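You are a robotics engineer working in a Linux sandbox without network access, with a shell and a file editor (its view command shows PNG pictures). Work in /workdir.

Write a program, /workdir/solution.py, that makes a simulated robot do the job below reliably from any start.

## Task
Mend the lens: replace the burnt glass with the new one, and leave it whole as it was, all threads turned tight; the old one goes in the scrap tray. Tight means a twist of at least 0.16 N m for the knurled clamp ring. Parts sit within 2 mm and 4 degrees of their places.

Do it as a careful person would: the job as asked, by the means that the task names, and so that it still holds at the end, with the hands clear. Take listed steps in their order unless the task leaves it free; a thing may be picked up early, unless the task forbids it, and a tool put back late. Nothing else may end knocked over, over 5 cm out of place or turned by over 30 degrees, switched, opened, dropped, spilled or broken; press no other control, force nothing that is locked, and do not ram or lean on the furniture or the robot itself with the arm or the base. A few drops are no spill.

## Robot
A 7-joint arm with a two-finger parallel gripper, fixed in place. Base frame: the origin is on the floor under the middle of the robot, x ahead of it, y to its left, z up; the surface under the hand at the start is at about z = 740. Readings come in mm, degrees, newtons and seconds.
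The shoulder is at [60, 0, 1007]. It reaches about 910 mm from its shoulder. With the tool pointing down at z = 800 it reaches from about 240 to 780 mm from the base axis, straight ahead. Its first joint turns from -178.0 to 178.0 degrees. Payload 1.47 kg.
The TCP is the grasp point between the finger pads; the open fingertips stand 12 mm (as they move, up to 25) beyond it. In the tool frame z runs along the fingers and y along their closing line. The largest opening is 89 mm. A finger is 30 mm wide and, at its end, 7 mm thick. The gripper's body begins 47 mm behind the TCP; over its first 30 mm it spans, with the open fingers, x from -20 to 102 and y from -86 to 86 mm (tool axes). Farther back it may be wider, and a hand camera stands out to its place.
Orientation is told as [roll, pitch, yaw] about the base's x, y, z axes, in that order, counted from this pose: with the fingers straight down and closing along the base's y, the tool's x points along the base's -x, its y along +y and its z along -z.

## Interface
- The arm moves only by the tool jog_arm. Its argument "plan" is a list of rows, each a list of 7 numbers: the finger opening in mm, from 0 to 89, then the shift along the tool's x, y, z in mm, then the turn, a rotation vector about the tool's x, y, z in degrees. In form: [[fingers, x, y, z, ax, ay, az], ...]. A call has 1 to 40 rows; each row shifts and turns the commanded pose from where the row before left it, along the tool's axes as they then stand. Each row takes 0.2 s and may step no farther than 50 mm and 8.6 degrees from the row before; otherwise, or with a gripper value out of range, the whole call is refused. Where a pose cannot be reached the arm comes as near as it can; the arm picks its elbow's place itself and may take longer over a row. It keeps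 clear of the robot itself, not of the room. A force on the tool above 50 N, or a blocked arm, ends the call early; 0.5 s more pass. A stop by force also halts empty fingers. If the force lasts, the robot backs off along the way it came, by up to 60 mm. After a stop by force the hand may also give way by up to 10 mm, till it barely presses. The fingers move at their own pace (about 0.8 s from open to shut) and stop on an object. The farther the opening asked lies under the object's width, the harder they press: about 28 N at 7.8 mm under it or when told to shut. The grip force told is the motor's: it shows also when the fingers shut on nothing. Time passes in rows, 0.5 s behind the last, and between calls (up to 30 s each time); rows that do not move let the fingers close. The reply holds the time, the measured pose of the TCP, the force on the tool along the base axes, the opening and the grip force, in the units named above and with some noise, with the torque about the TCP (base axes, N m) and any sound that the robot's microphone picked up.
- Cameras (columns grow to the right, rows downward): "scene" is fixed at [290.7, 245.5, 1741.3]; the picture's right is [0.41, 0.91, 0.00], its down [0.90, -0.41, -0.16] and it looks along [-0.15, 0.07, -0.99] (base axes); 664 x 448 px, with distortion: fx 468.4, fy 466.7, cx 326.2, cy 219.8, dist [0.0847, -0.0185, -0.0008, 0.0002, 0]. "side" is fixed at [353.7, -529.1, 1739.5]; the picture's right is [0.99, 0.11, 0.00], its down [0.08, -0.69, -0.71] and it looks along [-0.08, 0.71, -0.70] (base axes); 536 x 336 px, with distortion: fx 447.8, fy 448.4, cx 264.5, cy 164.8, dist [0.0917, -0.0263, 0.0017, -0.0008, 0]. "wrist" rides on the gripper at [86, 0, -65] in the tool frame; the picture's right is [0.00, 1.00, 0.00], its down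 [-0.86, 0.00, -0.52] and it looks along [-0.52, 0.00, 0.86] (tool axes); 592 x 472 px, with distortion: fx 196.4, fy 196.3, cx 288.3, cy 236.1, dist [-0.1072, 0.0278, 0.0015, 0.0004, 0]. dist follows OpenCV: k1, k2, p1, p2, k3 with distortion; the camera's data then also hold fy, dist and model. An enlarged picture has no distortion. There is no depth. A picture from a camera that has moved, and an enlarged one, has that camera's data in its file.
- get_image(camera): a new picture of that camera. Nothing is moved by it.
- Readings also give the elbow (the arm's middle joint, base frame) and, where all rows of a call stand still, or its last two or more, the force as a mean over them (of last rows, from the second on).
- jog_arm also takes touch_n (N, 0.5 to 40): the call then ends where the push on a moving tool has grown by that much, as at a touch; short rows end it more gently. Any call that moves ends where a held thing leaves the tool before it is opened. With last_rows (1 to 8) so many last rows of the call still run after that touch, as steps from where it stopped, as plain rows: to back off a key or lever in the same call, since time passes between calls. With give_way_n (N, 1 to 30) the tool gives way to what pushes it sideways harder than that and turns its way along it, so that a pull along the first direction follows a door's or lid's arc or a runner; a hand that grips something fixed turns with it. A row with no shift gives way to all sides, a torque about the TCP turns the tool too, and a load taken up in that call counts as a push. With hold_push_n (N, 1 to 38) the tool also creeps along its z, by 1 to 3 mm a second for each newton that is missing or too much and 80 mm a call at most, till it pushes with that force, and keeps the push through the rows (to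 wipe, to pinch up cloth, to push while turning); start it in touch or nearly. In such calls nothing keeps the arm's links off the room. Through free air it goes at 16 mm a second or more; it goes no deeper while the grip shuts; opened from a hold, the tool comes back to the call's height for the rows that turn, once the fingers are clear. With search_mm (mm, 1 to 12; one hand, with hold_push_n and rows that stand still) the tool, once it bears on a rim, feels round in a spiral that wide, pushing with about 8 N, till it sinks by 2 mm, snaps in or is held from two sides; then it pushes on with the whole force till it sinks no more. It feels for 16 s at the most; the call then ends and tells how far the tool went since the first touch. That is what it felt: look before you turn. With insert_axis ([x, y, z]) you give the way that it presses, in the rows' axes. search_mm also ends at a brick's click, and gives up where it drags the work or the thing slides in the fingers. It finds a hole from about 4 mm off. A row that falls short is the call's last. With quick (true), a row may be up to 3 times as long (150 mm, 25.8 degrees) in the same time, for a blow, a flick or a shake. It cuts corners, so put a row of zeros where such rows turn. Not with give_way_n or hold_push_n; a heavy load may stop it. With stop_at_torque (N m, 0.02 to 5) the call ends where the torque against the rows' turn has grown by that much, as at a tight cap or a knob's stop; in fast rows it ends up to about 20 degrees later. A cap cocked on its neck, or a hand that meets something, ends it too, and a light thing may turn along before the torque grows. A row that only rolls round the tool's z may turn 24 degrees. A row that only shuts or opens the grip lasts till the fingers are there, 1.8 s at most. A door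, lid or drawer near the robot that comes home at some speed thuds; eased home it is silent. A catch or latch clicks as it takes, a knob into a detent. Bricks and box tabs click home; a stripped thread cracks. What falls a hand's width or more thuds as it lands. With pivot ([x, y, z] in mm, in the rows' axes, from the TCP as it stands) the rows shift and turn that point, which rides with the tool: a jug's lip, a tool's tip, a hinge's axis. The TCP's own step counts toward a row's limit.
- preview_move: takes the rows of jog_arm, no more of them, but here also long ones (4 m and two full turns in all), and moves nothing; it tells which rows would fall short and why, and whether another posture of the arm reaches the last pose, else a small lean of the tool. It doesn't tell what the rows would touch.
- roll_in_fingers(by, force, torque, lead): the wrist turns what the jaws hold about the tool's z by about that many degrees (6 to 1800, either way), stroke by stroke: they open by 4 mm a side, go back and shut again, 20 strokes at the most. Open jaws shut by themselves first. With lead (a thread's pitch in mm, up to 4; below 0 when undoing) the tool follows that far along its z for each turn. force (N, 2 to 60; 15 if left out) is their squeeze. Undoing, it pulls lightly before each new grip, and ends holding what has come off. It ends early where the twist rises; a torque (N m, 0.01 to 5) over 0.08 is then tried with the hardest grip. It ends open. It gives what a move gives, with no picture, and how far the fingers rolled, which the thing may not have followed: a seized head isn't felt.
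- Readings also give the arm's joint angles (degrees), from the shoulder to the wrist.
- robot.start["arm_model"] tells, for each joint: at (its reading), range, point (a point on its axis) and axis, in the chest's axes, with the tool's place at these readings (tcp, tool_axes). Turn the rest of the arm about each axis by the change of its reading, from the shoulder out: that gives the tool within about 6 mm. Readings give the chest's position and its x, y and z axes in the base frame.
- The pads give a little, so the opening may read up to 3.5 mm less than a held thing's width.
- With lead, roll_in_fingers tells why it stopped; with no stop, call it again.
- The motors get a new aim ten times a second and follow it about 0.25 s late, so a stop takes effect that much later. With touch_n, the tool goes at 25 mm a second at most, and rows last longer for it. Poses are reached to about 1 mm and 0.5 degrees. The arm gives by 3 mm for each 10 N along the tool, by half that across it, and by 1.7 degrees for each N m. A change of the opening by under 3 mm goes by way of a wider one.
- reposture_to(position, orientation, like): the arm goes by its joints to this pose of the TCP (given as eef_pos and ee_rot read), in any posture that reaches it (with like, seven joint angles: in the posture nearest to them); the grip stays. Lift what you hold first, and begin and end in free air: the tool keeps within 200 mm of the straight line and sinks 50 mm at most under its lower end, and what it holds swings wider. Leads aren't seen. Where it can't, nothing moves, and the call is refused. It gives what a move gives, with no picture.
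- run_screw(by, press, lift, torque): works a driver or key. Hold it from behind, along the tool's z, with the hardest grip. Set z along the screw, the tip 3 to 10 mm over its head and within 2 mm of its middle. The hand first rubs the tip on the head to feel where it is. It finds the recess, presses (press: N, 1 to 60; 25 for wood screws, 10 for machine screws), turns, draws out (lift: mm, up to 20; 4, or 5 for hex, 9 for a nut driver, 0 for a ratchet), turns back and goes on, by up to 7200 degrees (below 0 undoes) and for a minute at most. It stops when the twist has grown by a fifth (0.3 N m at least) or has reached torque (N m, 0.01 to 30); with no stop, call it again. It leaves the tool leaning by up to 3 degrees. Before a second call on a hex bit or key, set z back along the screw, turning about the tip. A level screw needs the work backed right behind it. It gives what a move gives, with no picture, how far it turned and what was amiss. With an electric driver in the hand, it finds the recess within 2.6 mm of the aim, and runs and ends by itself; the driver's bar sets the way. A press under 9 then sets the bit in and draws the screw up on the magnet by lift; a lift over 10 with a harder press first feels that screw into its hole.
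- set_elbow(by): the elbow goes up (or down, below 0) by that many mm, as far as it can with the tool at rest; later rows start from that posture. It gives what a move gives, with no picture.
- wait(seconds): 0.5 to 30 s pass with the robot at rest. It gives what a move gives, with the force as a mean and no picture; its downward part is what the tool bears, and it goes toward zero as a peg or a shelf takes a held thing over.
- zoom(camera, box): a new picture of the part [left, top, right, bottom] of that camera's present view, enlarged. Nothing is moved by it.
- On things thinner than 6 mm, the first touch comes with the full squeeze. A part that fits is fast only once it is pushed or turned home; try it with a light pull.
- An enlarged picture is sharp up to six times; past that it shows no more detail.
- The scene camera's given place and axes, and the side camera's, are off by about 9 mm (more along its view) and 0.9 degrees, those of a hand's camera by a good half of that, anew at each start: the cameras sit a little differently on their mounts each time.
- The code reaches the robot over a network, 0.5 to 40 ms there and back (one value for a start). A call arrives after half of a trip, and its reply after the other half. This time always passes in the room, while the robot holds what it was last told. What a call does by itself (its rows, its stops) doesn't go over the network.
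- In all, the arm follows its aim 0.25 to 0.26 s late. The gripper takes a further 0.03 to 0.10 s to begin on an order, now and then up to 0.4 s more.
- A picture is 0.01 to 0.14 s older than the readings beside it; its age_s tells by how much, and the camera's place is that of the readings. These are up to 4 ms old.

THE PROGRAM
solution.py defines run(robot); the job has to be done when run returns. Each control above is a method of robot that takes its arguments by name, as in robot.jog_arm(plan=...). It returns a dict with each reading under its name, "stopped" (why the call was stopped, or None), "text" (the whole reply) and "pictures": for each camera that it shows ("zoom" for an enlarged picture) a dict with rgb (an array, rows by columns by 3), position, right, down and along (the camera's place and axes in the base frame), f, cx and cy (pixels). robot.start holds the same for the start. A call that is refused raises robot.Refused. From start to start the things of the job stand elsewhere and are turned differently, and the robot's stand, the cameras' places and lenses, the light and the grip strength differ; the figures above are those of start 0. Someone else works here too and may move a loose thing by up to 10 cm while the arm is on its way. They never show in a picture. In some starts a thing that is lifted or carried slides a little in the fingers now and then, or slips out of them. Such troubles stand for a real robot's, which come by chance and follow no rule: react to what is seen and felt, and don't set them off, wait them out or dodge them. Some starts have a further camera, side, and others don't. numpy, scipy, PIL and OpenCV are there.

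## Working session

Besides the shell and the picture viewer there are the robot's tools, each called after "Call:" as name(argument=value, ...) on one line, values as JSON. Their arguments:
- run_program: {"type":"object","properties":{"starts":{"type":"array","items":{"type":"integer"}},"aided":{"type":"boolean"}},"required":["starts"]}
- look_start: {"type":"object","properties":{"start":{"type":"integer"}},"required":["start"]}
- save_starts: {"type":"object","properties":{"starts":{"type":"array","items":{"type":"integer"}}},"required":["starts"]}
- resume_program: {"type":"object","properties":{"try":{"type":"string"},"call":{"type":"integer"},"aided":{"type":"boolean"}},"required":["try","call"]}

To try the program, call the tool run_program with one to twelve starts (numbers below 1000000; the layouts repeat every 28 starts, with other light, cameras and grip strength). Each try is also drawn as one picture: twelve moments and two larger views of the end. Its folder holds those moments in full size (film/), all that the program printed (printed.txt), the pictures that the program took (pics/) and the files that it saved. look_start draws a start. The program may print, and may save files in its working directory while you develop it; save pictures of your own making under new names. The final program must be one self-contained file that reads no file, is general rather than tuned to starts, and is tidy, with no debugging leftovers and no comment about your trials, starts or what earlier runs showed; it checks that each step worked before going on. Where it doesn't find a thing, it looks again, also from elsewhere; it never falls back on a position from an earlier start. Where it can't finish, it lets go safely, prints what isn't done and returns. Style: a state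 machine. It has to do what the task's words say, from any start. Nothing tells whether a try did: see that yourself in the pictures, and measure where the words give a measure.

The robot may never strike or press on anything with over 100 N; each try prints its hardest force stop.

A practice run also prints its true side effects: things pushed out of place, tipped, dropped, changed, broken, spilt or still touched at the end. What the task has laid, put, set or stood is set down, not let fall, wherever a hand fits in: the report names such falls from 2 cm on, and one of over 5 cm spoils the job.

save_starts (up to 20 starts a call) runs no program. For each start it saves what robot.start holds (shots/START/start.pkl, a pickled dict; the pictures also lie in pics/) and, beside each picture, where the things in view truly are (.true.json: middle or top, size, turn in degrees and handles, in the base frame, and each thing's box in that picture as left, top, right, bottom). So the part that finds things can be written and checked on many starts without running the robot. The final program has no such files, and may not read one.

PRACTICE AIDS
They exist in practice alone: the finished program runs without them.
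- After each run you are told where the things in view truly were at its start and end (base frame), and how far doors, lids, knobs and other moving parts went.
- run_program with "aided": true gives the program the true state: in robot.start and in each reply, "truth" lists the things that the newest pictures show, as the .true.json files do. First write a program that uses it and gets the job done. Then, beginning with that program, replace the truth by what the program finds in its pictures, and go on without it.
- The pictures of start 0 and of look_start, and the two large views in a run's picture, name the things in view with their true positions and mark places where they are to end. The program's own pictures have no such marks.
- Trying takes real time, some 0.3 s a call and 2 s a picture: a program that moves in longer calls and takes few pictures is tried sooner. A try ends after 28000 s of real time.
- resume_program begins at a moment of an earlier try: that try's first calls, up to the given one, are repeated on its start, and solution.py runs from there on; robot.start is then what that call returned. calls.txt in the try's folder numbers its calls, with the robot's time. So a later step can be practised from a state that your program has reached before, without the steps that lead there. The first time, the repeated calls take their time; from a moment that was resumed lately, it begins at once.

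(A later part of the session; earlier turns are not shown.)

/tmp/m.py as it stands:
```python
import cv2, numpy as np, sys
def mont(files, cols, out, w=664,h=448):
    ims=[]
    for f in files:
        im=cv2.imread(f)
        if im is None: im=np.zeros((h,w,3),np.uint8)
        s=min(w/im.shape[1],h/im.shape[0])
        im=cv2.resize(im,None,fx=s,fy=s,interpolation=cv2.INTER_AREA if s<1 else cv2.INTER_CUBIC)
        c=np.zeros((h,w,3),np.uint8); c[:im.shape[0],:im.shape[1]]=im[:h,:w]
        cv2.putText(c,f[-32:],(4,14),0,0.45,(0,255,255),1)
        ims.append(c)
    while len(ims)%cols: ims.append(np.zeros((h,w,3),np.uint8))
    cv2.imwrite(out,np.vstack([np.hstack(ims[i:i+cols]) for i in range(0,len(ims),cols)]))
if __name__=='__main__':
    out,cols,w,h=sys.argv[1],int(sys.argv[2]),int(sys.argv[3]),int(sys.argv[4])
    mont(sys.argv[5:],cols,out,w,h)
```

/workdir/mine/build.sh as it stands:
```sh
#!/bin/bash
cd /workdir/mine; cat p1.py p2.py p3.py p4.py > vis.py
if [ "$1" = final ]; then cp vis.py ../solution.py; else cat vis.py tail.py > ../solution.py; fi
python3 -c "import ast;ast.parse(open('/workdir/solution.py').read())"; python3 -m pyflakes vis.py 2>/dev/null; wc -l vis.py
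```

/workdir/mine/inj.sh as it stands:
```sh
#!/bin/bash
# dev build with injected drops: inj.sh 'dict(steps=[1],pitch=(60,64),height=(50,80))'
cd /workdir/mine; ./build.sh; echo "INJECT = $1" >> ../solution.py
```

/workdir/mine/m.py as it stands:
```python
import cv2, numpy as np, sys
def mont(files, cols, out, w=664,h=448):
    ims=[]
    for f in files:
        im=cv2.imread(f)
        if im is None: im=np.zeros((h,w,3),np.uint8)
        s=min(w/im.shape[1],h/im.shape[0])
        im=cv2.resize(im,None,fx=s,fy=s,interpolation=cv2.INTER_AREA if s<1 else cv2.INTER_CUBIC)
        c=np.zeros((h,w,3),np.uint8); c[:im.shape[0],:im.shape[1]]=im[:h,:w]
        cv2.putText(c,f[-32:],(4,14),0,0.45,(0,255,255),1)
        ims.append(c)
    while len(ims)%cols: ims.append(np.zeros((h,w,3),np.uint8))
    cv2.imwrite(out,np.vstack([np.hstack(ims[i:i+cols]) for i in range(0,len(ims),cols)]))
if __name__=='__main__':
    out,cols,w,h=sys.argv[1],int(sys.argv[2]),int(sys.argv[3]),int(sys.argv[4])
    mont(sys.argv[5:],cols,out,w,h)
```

```bash
cd /workdir/mine && python3 sm.py 022 | cut -c1-900; grep -n "INJECT\|PRINT\|TRUTH" ../runs/022_start91/log.txt | cut -c1-200 | head -80
```

```text
022_start89 [I] approach grasp unscrew SLIP search [A] [A] [A] approach grasp SLIP search approach approach grasp SLIP search [A] approach grasp SLIP search [L] [L] [S] inspect | off 0.1 0.5 0.1 | Mz 0.25 | F 3.4 | odd -8.1,26.6,-28° -17.7,19.7,-49° -4.5,5.1,-29° 
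022_start90 [I] approach grasp unscrew SLIP search [A] [A] [A] approach grasp SLIP search approach approach grasp SLIP search [A] approach grasp SLIP search [L] [L] [S] inspect | off 0.7 0.2 0.2 | Mz 0.26 | F 5.4 | odd -15.3,9.7,-56° -11.0,6.3,-50° -5.2,4.7,-28° 
022_start91 [I] approach grasp unscrew SLIP search [A] [A] approach grasp SLIP search approach approach grasp SLIP search approach grasp carry SLIP search approach grasp approach search [A] approach grasp SLIP search [L] [L] approach grasp carry SLIP search approach approach [S] inspect | off 0.2 0.4 0.2 | Mz 0.24 | F 4.1 | odd -17.7,19.6,-50° -8.0,8.2,-27° 
022_start92 [I] approach grasp unscrew SLIP search approach approach approach grasp SLIP search approach approach grasp SLIP search [A] approach grasp SLIP search approach grasp carry carry set_down check [L] [L] [S] inspect | off 0.3 0.4 0.2 | Mz 0.25 | F 7.8 | odd -1.1,16.4,19° -1.6,16.9,20° 
96:      TRUTH knurled clamp ring [364.0, 619.0, 824.0] -> [364.0, 619.0, 832.0] tilt 0 yaw 146.0
98:      TRUTH knurled clamp ring [364.0, 619.0, 832.0] -> [364.0, 619.0, 858.0] tilt 0 yaw 146.0
101:      TRUTH knurled clamp ring [364.0, 619.0, 858.0] -> [450.0, 513.0, 820.0] tilt 22 yaw 83.0
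102:    INJECT clamp ring [454. 508. 835.] 22
104:      TRUTH knurled clamp ring [450.0, 513.0, 820.0] -> [435.0, 530.0, 756.0] tilt 180 yaw 108.0
105:PRINT The clamp ring slipped out of the fingers.
127:      TRUTH knurled clamp ring [436.0, 531.0, 756.0] -> [435.0, 531.0, 764.0] tilt 180 yaw 108.0
130:      TRUTH knurled clamp ring [435.0, 531.0, 764.0] -> [435.0, 531.0, 799.0] tilt 180 yaw 107.0
135:      TRUTH knurled clamp ring [435.0, 531.0, 799.0] -> [274.0, 540.0, 814.0] tilt 90 yaw 44.0
142:      TRUTH knurled clamp ring [274.0, 540.0, 814.0] -> [274.0, 538.0, 814.0] tilt 90 yaw 44.0
144:      TRUTH knurled clamp ring [274.0, 538.0, 814.0] -> [274.0, 539.0, 774.0] tilt 90 yaw 44.0
146:      TRUTH knurled clamp ring [274.0, 539.0, 774.0] -> [274.0, 539.0, 770.0] tilt 90 yaw 44.0
148:      TRUTH knurled clamp ring [274.0, 539.0, 770.0] -> [272.0, 537.0, 770.0] tilt 90 yaw 44.0
177:      TRUTH knurled clamp ring [273.0, 538.0, 769.0] -> [272.0, 538.0, 778.0] tilt 90 yaw 44.0
180:      TRUTH knurled clamp ring [272.0, 538.0, 778.0] -> [272.0, 538.0, 811.0] tilt 90 yaw 44.0
184:      TRUTH knurled clamp ring [272.0, 538.0, 811.0] -> [278.0, 536.0, 798.0] tilt 2 yaw -13.0
191:      TRUTH knurled clamp ring [278.0, 536.0, 798.0] -> [273.0, 539.0, 799.0] tilt 0 yaw -13.0
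193:      TRUTH knurled clamp ring [273.0, 539.0, 799.0] -> [272.0, 540.0, 760.0] tilt 0 yaw -13.0
195:      TRUTH knurled clamp ring [272.0, 540.0, 760.0] -> [273.0, 540.0, 756.0] tilt 0 yaw -13.0
201:PRINT The clamp ring is set aside.
212:      TRUTH green thrust ring [364.0, 619.0, 824.0] -> [365.0, 618.0, 832.0] tilt 0 yaw -45.0
214:      TRUTH green thrust ring [365.0, 618.0, 832.0] -> [364.0, 618.0, 838.0] tilt 0 yaw -45.0
217:      TRUTH green thrust ring [364.0, 618.0, 838.0] -> [432.0, 430.0, 833.0] tilt 28 yaw -38.0
218:    INJECT thrust ring [435. 429. 839.] 28
220:      TRUTH green thrust ring [432.0, 430.0, 833.0] -> [390.0, 475.0, 747.0] tilt 0 yaw -38.0
221:PRINT The thrust ring slipped out of the fingers.
234:PRINT The thrust ring is set aside.
248:      TRUTH burnt glass [364.0, 618.0, 814.0] -> [364.0, 618.0, 821.0] tilt 0 yaw -45.0
250:      TRUTH burnt glass [364.0, 618.0, 821.0] -> [364.0, 618.0, 828.0] tilt 0 yaw -45.0
253:      TRUTH burnt glass [364.0, 618.0, 828.0] -> [453.0, 550.0, 816.0] tilt 14 yaw -67.0
254:    INJECT burnt glass [454. 549. 823.] 14
256:      TRUTH burnt glass [453.0, 550.0, 816.0] -> [447.0, 556.0, 747.0] tilt 0 yaw -69.0
257:PRINT The burnt glass slipped out of the fingers.
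278:      TRUTH burnt glass [448.0, 556.0, 748.0] -> [448.0, 556.0, 755.0] tilt 0 yaw -68.0
281:      TRUTH burnt glass [448.0, 556.0, 755.0] -> [498.0, 534.0, 747.0] tilt 180 yaw 157.0
282:PRINT The burnt glass slipped out of the fingers.
297:      TRUTH burnt glass [498.0, 534.0, 747.0] -> [432.0, 533.0, 747.0] tilt 180 yaw 155.0
332:      TRUTH burnt glass [432.0, 533.0, 748.0] -> [433.0, 533.0, 756.0] tilt 180 yaw 155.0
335:      TRUTH burnt glass [433.0, 533.0, 756.0] -> [594.0, 417.0, 790.0] tilt 180 yaw 170.0
343:      TRUTH burnt glass [594.0, 417.0, 790.0] -> [592.0, 417.0, 790.0] tilt 179 yaw 170.0
345:      TRUTH burnt glass [592.0, 417.0, 790.0] -> [593.0, 416.0, 756.0] tilt 179 yaw 170.0
347:      TRUTH burnt glass [593.0, 416.0, 756.0] -> [594.0, 417.0, 752.0] tilt 180 yaw 170.0
353:PRINT The burnt glass is laid in the scrap tray.
366:      TRUTH new glass [166.0, 688.0, 753.0] -> [166.0, 688.0, 761.0] tilt 14 yaw -46.0
368:      TRUTH new glass [166.0, 688.0, 761.0] -> [166.0, 688.0, 795.0] tilt 14 yaw -46.0
371:      TRUTH new glass [166.0, 688.0, 795.0] -> [213.0, 651.0, 753.0] tilt 16 yaw -79.0
372:PRINT The new glass slipped out of the fingers.
391:      TRUTH new glass [213.0, 651.0, 753.0] -> [213.0, 651.0, 762.0] tilt 17 yaw -79.0
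394:      TRUTH new glass [213.0, 651.0, 762.0] -> [364.0, 619.0, 835.0] tilt 1 yaw -79.0
401:      TRUTH new glass [364.0, 619.0, 835.0] -> [364.0, 619.0, 822.0] tilt 1 yaw -79.0
403:      TRUTH new glass [364.0, 619.0, 822.0] -> [364.0, 618.0, 814.0] tilt 0 yaw -79.0
409:PRINT The new glass is fitted to the lens.
420:      TRUTH green thrust ring [390.0, 474.0, 748.0] -> [390.0, 475.0, 755.0] tilt 0 yaw -38.0
423:      TRUTH green thrust ring [390.0, 475.0, 755.0] -> [364.0, 618.0, 844.0] tilt 0 yaw -38.0
430:      TRUTH green thrust ring [364.0, 618.0, 844.0] -> [365.0, 618.0, 831.0] tilt 0 yaw -38.0
432:      TRUTH green thrust ring [365.0, 618.0, 831.0] -> [364.0, 619.0, 824.0] tilt 0 yaw -38.0
436:      TRUTH green thrust ring [363.0, 618.0, 824.0] -> [365.0, 618.0, 824.0] tilt 0 yaw -38.0
444:PRINT The thrust ring is fitted to the lens.
455:      TRUTH knurled clamp ring [273.0, 540.0, 756.0] -> [273.0, 540.0, 764.0] tilt 0 yaw -13.0
458:      TRUTH knurled clamp ring [273.0, 540.0, 764.0] -> [278.0, 541.0, 756.0] tilt 0 yaw -20.0
459:PRINT The clamp ring slipped out of the fingers.
476:PRINT The clamp ring is set aside.
482:PRINT The thrust ring is fitted to the lens.
498:      TRUTH knurled clamp ring [278.0, 542.0, 756.0] -> [278.0, 542.0, 764.0] tilt 0 yaw -21.0
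501:      TRUTH knurled clamp ring [278.0, 542.0, 764.0] -> [363.0, 618.0, 869.0] tilt 0 yaw 69.0
508:      TRUTH knurled clamp ring [363.0, 618.0, 869.0] -> [364.0, 618.0, 850.0] tilt 1 yaw 69.0
510:      TRUTH knurled clamp ring [364.0, 618.0, 850.0] -> [364.0, 619.0, 824.0] tilt 0 yaw 69.0
564:PRINT The clamp ring is fitted to the lens.
571:PRINT The lens is mended.
```

```bash
cd /workdir; ls runs | head -30; ls runs/001*/pics runs/002*/pics | head -40; ls start0/pics
```

```text
002_start0
003_start10
004_start10
005_start10
006_start10
007_start10
008_start2
009_start28
009_start29
009_start33
009_start34
009_start35
009_start37
009_start40
009_start41
011_start28
012_start28
013_start29
013_start30
013_start31
013_start32
013_start33
013_start34
013_start35
013_start36
014_start37
014_start38
014_start39
014_start40
014_start41
runs/002_start0/pics:
000_scene.json
000_scene.png
000_side.json
000_side.png
000_wrist.json
000_wrist.png
001_zoom.json
001_zoom.png
002_zoom.json
002_zoom.png
003_zoom.json
003_zoom.png
004_zoom.json
004_zoom.png
005_zoom.json
005_zoom.png
006_zoom.json
006_zoom.png
007_zoom.json
007_zoom.png
008_zoom.json
008_zoom.png
009_zoom.json
009_zoom.png
010_zoom.json
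010_zoom.png
000_scene.json
000_scene.png
000_side.json
000_side.png
000_wrist.json
000_wrist.pngls: cannot access 'runs/001*/pics': No such file or directory
```

```bash
cd /workdir/mine && ./inj.sh 'dict(steps=[2,3],pitch=(0,35),height=(70,110),here=0,side=30)' && tail -1 ../solution.py
```

```text
1527 vis.py
INJECT = dict(steps=[2,3],pitch=(0,35),height=(70,110),here=0,side=30)
```

Call:
run_program(starts=[93,94], aided=true)

```text
start 93: the program ran to its end; ended at 232 s after 111 calls; force stops 0; side effects: none; picture: runs/023_start93/film.png
truly, at the start (base frame, mm): new glass middle [153.0, 550.0, 752.0], turned -37.0 degrees; green thrust ring middle [293.0, 477.0, 824.0], turned -45.0 degrees; knurled clamp ring middle [293.0, 477.0, 819.0], turned -45.0 degrees; burnt glass middle [293.0, 477.0, 814.0], turned -45.0 degrees; lens scrap top [523.0, 289.0, 744.0], turned -29.0 degrees; scrap tray middle [523.0, 289.0, 752.0], turned -29.0 degrees
truly, at the end (base frame, mm): new glass middle [153.0, 550.0, 752.0], turned -37.0 degrees; green thrust ring middle [284.0, 328.0, 747.0], turned -45.0 degrees; knurled clamp ring middle [405.0, 396.0, 756.0], turned 145.0 degrees; burnt glass middle [294.0, 477.0, 814.0], turned -45.0 degrees; lens scrap top [523.0, 289.0, 744.0], turned -29.0 degrees; lens leaflet middle [397.0, 636.0, 873.0], turned -42.0 degrees; rubber pad middle [183.0, 603.0, 744.0], turned -71.0 degrees; scrap tray middle [523.0, 289.0, 752.0], turned -29.0 degrees
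The clamp ring is set aside.
The thrust ring is set aside.
Stopped: the fingers cannot get at the burnt glass.
Not done: the burnt glass is not laid in the scrap tray.
Not done: the new glass is not fitted to the lens.
Not done: the thrust ring is not fitted to the lens.
Not done: the clamp ring is not fitted to the lens.

start 94: the program ran to its end; ended at 235 s after 107 calls; force stops 0; side effects: none; picture: runs/023_start94/film.png
truly, at the start (base frame, mm): new glass middle [200.0, 471.0, 747.0], turned 78.0 degrees; green thrust ring middle [293.0, 548.0, 824.0], turned -45.0 degrees; knurled clamp ring middle [293.0, 548.0, 819.0], turned -45.0 degrees; burnt glass middle [293.0, 548.0, 814.0], turned -45.0 degrees; lens scrap top [425.0, 329.0, 744.0], turned -58.0 degrees; scrap tray middle [425.0, 329.0, 752.0], turned -58.0 degrees; rubber pad middle [159.0, 654.0, 744.0], turned -45.0 degrees; lens leaflet middle [416.0, 681.0, 873.0], turned -49.0 degrees
truly, at the end (base frame, mm): new glass middle [200.0, 471.0, 747.0], turned 78.0 degrees; green thrust ring middle [282.0, 398.0, 747.0], turned -45.0 degrees; knurled clamp ring middle [384.0, 458.0, 756.0], turned 147.0 degrees; burnt glass middle [293.0, 547.0, 814.0], turned -45.0 degrees; lens scrap top [425.0, 329.0, 744.0], turned -58.0 degrees; lens leaflet middle [416.0, 681.0, 873.0], turned -49.0 degrees; rubber pad middle [159.0, 654.0, 744.0], turned -45.0 degrees; scrap tray middle [425.0, 329.0, 752.0], turned -58.0 degrees
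The clamp ring is set aside.
The thrust ring is set aside.
Stopped: the fingers cannot get at the burnt glass.
Not done: the burnt glass is not laid in the scrap tray.
Not done: the new glass is not fitted to the lens.
Not done: the thrust ring is not fitted to the lens.
Not done: the clamp ring is not fitted to the lens.
```

```bash
cd /workdir/mine && ./inj.sh 'dict(steps=[3],pitch=(0,35),height=(70,110),here=0,side=30)' && python3 m.py a.png 3 500 380 ../runs/002_start0/pics/00[1-9]_zoom.png
```

```text
1527 vis.py
```

View /workdir/mine/a.png

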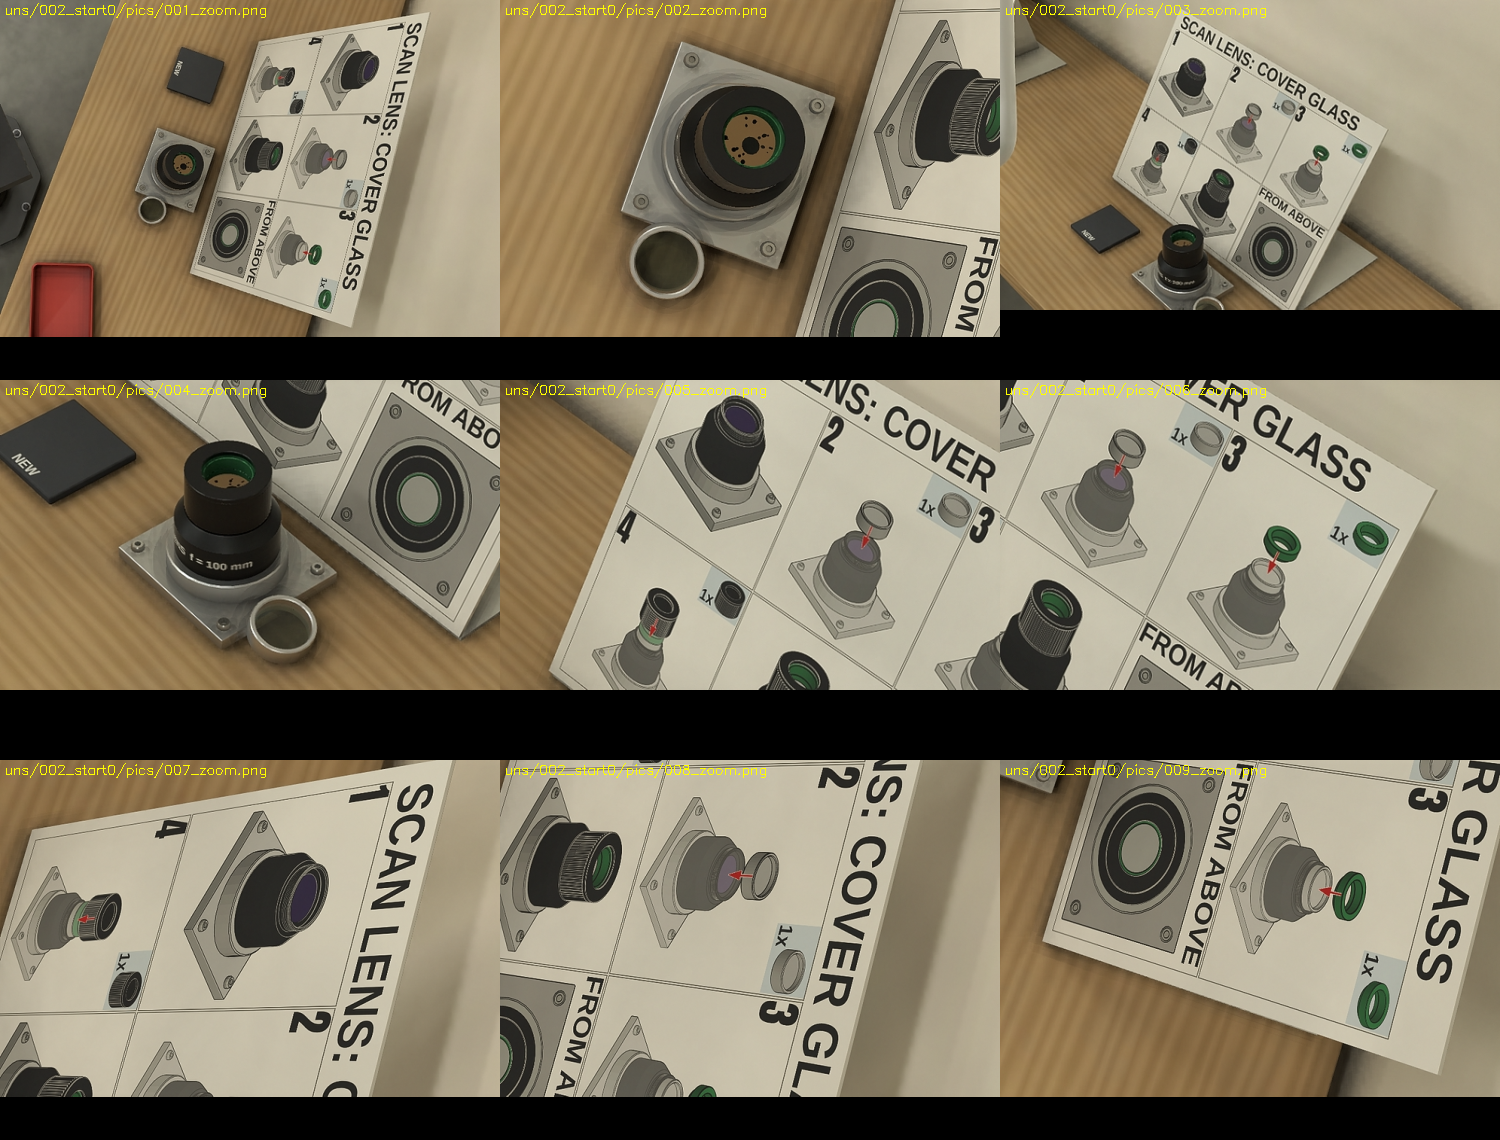

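Call:
run_program(starts=[93,94], aided=true)

```text
start 93: the program ran to its end; ended at 546 s after 309 calls; force stops 0; side effects: none; picture: runs/024_start93/film.png
truly, at the start (base frame, mm): new glass middle [153.0, 550.0, 752.0], turned -37.0 degrees; green thrust ring middle [293.0, 477.0, 824.0], turned -45.0 degrees; knurled clamp ring middle [293.0, 477.0, 819.0], turned -45.0 degrees; burnt glass middle [293.0, 477.0, 814.0], turned -45.0 degrees; lens scrap top [523.0, 289.0, 744.0], turned -29.0 degrees; scrap tray middle [523.0, 289.0, 752.0], turned -29.0 degrees
truly, at the end (base frame, mm): new glass middle [294.0, 477.0, 814.0], turned 18.0 degrees; green thrust ring middle [294.0, 477.0, 824.0], turned -46.0 degrees; knurled clamp ring middle [293.0, 477.0, 819.0], turned -106.0 degrees; burnt glass middle [523.0, 288.0, 751.0], turned -149.0 degrees; lens scrap top [523.0, 289.0, 744.0], turned -29.0 degrees; scrap tray middle [523.0, 289.0, 752.0], turned -29.0 degrees; lens leaflet middle [397.0, 636.0, 873.0], turned -42.0 degrees
The clamp ring is set aside.
The thrust ring is set aside.
The burnt glass is laid in the scrap tray.
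The new glass slipped out of the fingers.
The new glass is fitted to the lens.
The thrust ring is fitted to the lens.
The clamp ring is fitted to the lens.
The lens is mended.

start 94: the program ran to its end; ended at 517 s after 280 calls; force stops 0; side effects: none; picture: runs/024_start94/film.png
truly, at the start (base frame, mm): new glass middle [200.0, 471.0, 747.0], turned 78.0 degrees; green thrust ring middle [293.0, 548.0, 824.0], turned -45.0 degrees; knurled clamp ring middle [293.0, 548.0, 819.0], turned -45.0 degrees; burnt glass middle [293.0, 548.0, 814.0], turned -45.0 degrees; lens scrap top [425.0, 329.0, 744.0], turned -58.0 degrees; scrap tray middle [425.0, 329.0, 752.0], turned -58.0 degrees; rubber pad middle [159.0, 654.0, 744.0], turned -45.0 degrees; lens leaflet middle [416.0, 681.0, 873.0], turned -49.0 degrees
truly, at the end (base frame, mm): new glass middle [294.0, 548.0, 814.0], turned 156.0 degrees; green thrust ring middle [294.0, 548.0, 824.0], turned -45.0 degrees; knurled clamp ring middle [293.0, 548.0, 819.0], turned -176.0 degrees; burnt glass middle [428.0, 326.0, 751.0], turned -179.0 degrees; lens scrap top [425.0, 329.0, 744.0], turned -58.0 degrees; scrap tray middle [425.0, 329.0, 752.0], turned -58.0 degrees; lens leaflet middle [416.0, 681.0, 873.0], turned -49.0 degrees
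The clamp ring is set aside.
The thrust ring is set aside.
The burnt glass is laid in the scrap tray.
The new glass slipped out of the fingers.
The new glass is fitted to the lens.
The thrust ring is fitted to the lens.
The clamp ring is fitted to the lens.
The lens is mended.
```

```bash
cd /workdir/mine && python3 sm.py 024 | cut -c1-500; for s in 93 94; do grep -n "INJECT\|PRINT\|TRUTH new" ../runs/024_start$s/log.txt | cut -c1-160; done
```

```text
024_start93 [I] [U] [A] [A] approach grasp SLIP search [L] [L] [S] inspect | off 0.5 0.6 0.0 | Mz 0.24 | F 4.4 | odd 
024_start94 [I] [U] [A] [A] approach grasp SLIP search [L] [L] [S] inspect | off 0.5 0.5 0.1 | Mz 0.25 | F 5.8 | odd 
124:PRINT The clamp ring is set aside.
160:PRINT The thrust ring is set aside.
195:PRINT The burnt glass is laid in the scrap tray.
209:      TRUTH new glass [153.0, 550.0, 752.0] -> [153.0, 551.0, 759.0] tilt 12 yaw -37.0
211:      TRUTH new glass [153.0, 551.0, 759.0] -> [155.0, 552.0, 794.0] tilt 12 yaw -37.0
214:      TRUTH new glass [155.0, 552.0, 794.0] -> [211.0, 397.0, 799.0] tilt 27 yaw 19.0
216:      TRUTH new glass [211.0, 397.0, 799.0] -> [214.0, 397.0, 777.0] tilt 28 yaw 19.0
218:      TRUTH new glass [214.0, 397.0, 777.0] -> [214.0, 399.0, 762.0] tilt 28 yaw 19.0
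219:    INJECT side new glass [217. 396. 769.] 28
221:      TRUTH new glass [214.0, 399.0, 762.0] -> [219.0, 399.0, 747.0] tilt 0 yaw 16.0
223:PRINT The new glass slipped out of the fingers.
247:      TRUTH new glass [219.0, 399.0, 748.0] -> [217.0, 399.0, 755.0] tilt 0 yaw 16.0
250:      TRUTH new glass [217.0, 399.0, 755.0] -> [295.0, 473.0, 834.0] tilt 0 yaw 16.0
257:      TRUTH new glass [295.0, 473.0, 834.0] -> [293.0, 479.0, 822.0] tilt 1 yaw 16.0
261:      TRUTH new glass [293.0, 478.0, 820.0] -> [294.0, 477.0, 822.0] tilt 1 yaw 16.0
263:      TRUTH new glass [294.0, 477.0, 822.0] -> [293.0, 478.0, 814.0] tilt 0 yaw 16.0
274:PRINT The new glass is fitted to the lens.
326:PRINT The thrust ring is fitted to the lens.
437:PRINT The clamp ring is fitted to the lens.
444:PRINT The lens is mended.
118:PRINT The clamp ring is set aside.
154:PRINT The thrust ring is set aside.
186:PRINT The burnt glass is laid in the scrap tray.
201:      TRUTH new glass [200.0, 471.0, 748.0] -> [200.0, 471.0, 755.0] tilt 0 yaw 77.0
203:      TRUTH new glass [200.0, 471.0, 755.0] -> [201.0, 472.0, 790.0] tilt 0 yaw 77.0
206:      TRUTH new glass [201.0, 472.0, 790.0] -> [132.0, 528.0, 799.0] tilt 28 yaw 159.0
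208:      TRUTH new glass [132.0, 528.0, 799.0] -> [135.0, 527.0, 777.0] tilt 28 yaw 159.0
210:      TRUTH new glass [135.0, 527.0, 777.0] -> [135.0, 528.0, 761.0] tilt 28 yaw 159.0
211:    INJECT side new glass [137. 526. 768.] 28
213:      TRUTH new glass [135.0, 528.0, 761.0] -> [139.0, 526.0, 747.0] tilt 0 yaw 156.0
215:PRINT The new glass slipped out of the fingers.
237:      TRUTH new glass [139.0, 526.0, 747.0] -> [140.0, 527.0, 757.0] tilt 0 yaw 156.0
240:      TRUTH new glass [140.0, 527.0, 757.0] -> [294.0, 546.0, 833.0] tilt 0 yaw 156.0
247:      TRUTH new glass [294.0, 546.0, 833.0] -> [293.0, 549.0, 820.0] tilt 1 yaw 156.0
249:      TRUTH new glass [293.0, 549.0, 820.0] -> [295.0, 549.0, 822.0] tilt 0 yaw 156.0
253:      TRUTH new glass [294.0, 548.0, 822.0] -> [294.0, 547.0, 814.0] tilt 0 yaw 156.0
265:PRINT The new glass is fitted to the lens.
304:PRINT The thrust ring is fitted to the lens.
403:PRINT The clamp ring is fitted to the lens.
410:PRINT The lens is mended.
```

```bash
cd /workdir/mine && ./inj.sh 'dict(steps=[3],pitch=(0,35),height=(70,110),here=0,side=-30)'; sed -n 250,264p ../runs/024_start93/log.txt | cut -c1-260
```

```text
1527 vis.py
      TRUTH new glass [217.0, 399.0, 755.0] -> [295.0, 473.0, 834.0] tilt 0 yaw 16.0
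  168 zoom {'camera': 'wrist', 'box': [200, 208, 378, 349]}
    FIT new glass top [294.89 473.14 841.78] tilt 0.5 sup 0.93 like True dguess [-0.4 -0.5 -0.4] cpu 0.3 err [-0.1  0.1  0.3] ttilt 0
    BENCH ('plate', ([293.0, 477.0], 43.5)) ('card', ([399.0, 637.0], 48.0)) ('tray', ([523.0, 287.0], 151.5)) ('pad', ([181.0, 603.0], 18.0))
    HOLD [-7.000e-01 -1.000e-02  1.613e+01] [ 0.005 -0.006 -1.   ] target [293.4 477.2 821.1]
STATE insert new glass LENS cpu 28
  169 jog_ {'rows': 2, 'g': 0.0, 'd': [4.1, -0.7, 13.2, -0.1, 0.5, -0.0]} t320.4 p[292.8, 479.6, 845.2] r[-0.1, 0.4, -81.0] F[-0.3, -1.0, -0.7] Mz0.0 w45.6 g28.0 j7 -33.0 
      TRUTH new glass [295.0, 473.0, 834.0] -> [293.0, 479.0, 822.0] tilt 1 yaw 16.0
  170 jog_ {'rows': 1, 'g': 0.0, 'd': [-1.9, 0.4, 0.5, 0.2, -0.1, 0.0]} t321.2 p[294.4, 479.0, 845.0] r[-0.6, 0.3, -81.1] F[-0.2, -0.8, -0.3] Mz-0.01 w45.6 g27.6 j7 -33.5 
  171 jog_ {'rows': 1, 'g': 0.0, 'd': [-1.0, -1.1, 0.3, -0.3, -0.0, -0.1]} t321.9 p[292.7, 478.1, 843.4] r[-0.1, 0.4, -81.0] F[0.6, -0.6, 0.5] Mz0.0 w45.6 g27.4 j7 -33.1 
  172 jog_ {'rows': 1, 'g': 0.0, 'd': [-0.4, 0.7, -1.3, 0.2, -0.1, 0.0]} t322.7 p[293.6, 477.4, 845.6] r[-0.6, 0.3, -81.1] F[-0.3, 0.0, 1.1] Mz-0.03 w45.6 g27.6 j7 -33.6 
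      TRUTH new glass [293.0, 478.0, 820.0] -> [294.0, 477.0, 822.0] tilt 1 yaw 16.0
  173 jog_ {'touch_n': 4.0, 'rows': 13, 'g': 0.0, 'd': [-0.1, 0.1, 12.5, 0.0, 0.0, 0.0]} t325.5 p[293.0, 478.1, 837.0] r[-0.6, 0.3, -81.0] F[-0.8, 0.3, 0.6] Mz0.0 w45.6 g27.9 j7 -33.3 stopped in row 11: the force on the tool changed by as much as was asked; th
      TRUTH new glass [294.0, 477.0, 822.0] -> [293.0, 478.0, 814.0] tilt 0 yaw 16.0
  174 jog_ {'rows': 1, 'g': 0.0, 'd': [-0.3, 0.4, -0.4, -0.3, -0.0, -0.0]} t326.3 p[293.1, 478.2, 837.0] r[-0.6, 0.3, -81.0] F[0.1, -0.8, 1.0] Mz0.01 w45.6 g28.0 j7 -33.4 
```

Call:
run_program(starts=[94,95,96], aided=true)

```text
start 94: the program ran to its end; ended at 744 s after 455 calls; force stops 0; side effects: none; picture: runs/025_start94/film.png
truly, at the start (base frame, mm): new glass middle [200.0, 471.0, 747.0], turned 78.0 degrees; green thrust ring middle [293.0, 548.0, 824.0], turned -45.0 degrees; knurled clamp ring middle [293.0, 548.0, 819.0], turned -45.0 degrees; burnt glass middle [293.0, 548.0, 814.0], turned -45.0 degrees; lens scrap top [425.0, 329.0, 744.0], turned -58.0 degrees; scrap tray middle [425.0, 329.0, 752.0], turned -58.0 degrees; rubber pad middle [159.0, 654.0, 744.0], turned -45.0 degrees; lens leaflet middle [416.0, 681.0, 873.0], turned -49.0 degrees
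truly, at the end (base frame, mm): new glass middle [294.0, 548.0, 814.0], turned 22.0 degrees; green thrust ring middle [293.0, 547.0, 824.0], turned -46.0 degrees; knurled clamp ring middle [293.0, 548.0, 819.0], turned -120.0 degrees; burnt glass middle [424.0, 329.0, 751.0], turned -60.0 degrees; lens scrap top [425.0, 329.0, 744.0], turned -58.0 degrees; scrap tray middle [425.0, 329.0, 752.0], turned -58.0 degrees; lens leaflet middle [416.0, 681.0, 873.0], turned -49.0 degrees
The clamp ring is set aside.
The thrust ring is set aside.
The burnt glass is laid in the scrap tray.
The new glass slipped out of the fingers.
The new glass is set aside.
The new glass is fitted to the lens.
The thrust ring is fitted to the lens.
The clamp ring is fitted to the lens.
The lens is mended.

start 95: the program ran to its end; ended at 681 s after 388 calls; force stops 0; side effects: none; picture: runs/025_start95/film.png
truly, at the start (base frame, mm): new glass middle [152.0, 444.0, 747.0], turned 64.0 degrees; green thrust ring middle [258.0, 513.0, 824.0], turned -45.0 degrees; knurled clamp ring middle [258.0, 513.0, 819.0], turned -45.0 degrees; burnt glass middle [258.0, 513.0, 814.0], turned -45.0 degrees; lens scrap top [404.0, 368.0, 744.0], turned -38.0 degrees; scrap tray middle [404.0, 368.0, 752.0], turned -38.0 degrees
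truly, at the end (base frame, mm): new glass middle [47.0, 703.0, 763.0], turned 48.0 degrees; green thrust ring middle [79.0, 522.0, 747.0], turned -45.0 degrees; knurled clamp ring middle [229.0, 373.0, 756.0], turned 145.0 degrees; burnt glass middle [405.0, 369.0, 751.0], turned -156.0 degrees; lens scrap top [404.0, 368.0, 744.0], turned -38.0 degrees; scrap tray middle [404.0, 368.0, 752.0], turned -38.0 degrees; rubber pad middle [124.0, 619.0, 744.0], turned -45.0 degrees
The clamp ring is set aside.
The thrust ring is set aside.
The burnt glass is laid in the scrap tray.
The new glass slipped out of the fingers.
Stopped: the new glass was not found.
Not done: the new glass is not fitted to the lens.
Not done: the thrust ring is not fitted to the lens.
Not done: the clamp ring is not fitted to the lens.

start 96: the program ran to its end; ended at 514 s after 269 calls; force stops 0; side effects: none; picture: runs/025_start96/film.png
truly, at the start (base frame, mm): new glass middle [55.0, 641.0, 747.0], turned 72.0 degrees; green thrust ring middle [293.0, 477.0, 824.0], turned -45.0 degrees; knurled clamp ring middle [293.0, 477.0, 819.0], turned -45.0 degrees; burnt glass middle [293.0, 477.0, 814.0], turned -45.0 degrees; lens scrap top [418.0, 340.0, 744.0], turned -35.0 degrees; scrap tray middle [418.0, 340.0, 752.0], turned -35.0 degrees; yellow sensor middle [728.0, -120.0, 766.0], turned 135.0 degrees; yellow sensor middle [686.0, -163.0, 766.0], turned 135.0 degrees
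truly, at the end (base frame, mm): new glass middle [293.0, 478.0, 814.0], turned 78.0 degrees; green thrust ring middle [293.0, 478.0, 824.0], turned -45.0 degrees; knurled clamp ring middle [293.0, 477.0, 819.0], turned 1.0 degrees; burnt glass middle [420.0, 339.0, 751.0], turned -165.0 degrees; lens scrap top [418.0, 340.0, 744.0], turned -35.0 degrees; scrap tray middle [418.0, 340.0, 752.0], turned -35.0 degrees; lens leaflet middle [455.0, 589.0, 873.0], turned -45.0 degrees; rubber pad middle [159.0, 583.0, 744.0], turned -45.0 degrees
The clamp ring is set aside.
The thrust ring is set aside.
The burnt glass is laid in the scrap tray.
The new glass slipped out of the fingers.
The new glass is fitted to the lens.
The thrust ring is fitted to the lens.
The clamp ring is fitted to the lens.
The lens is mended.
```

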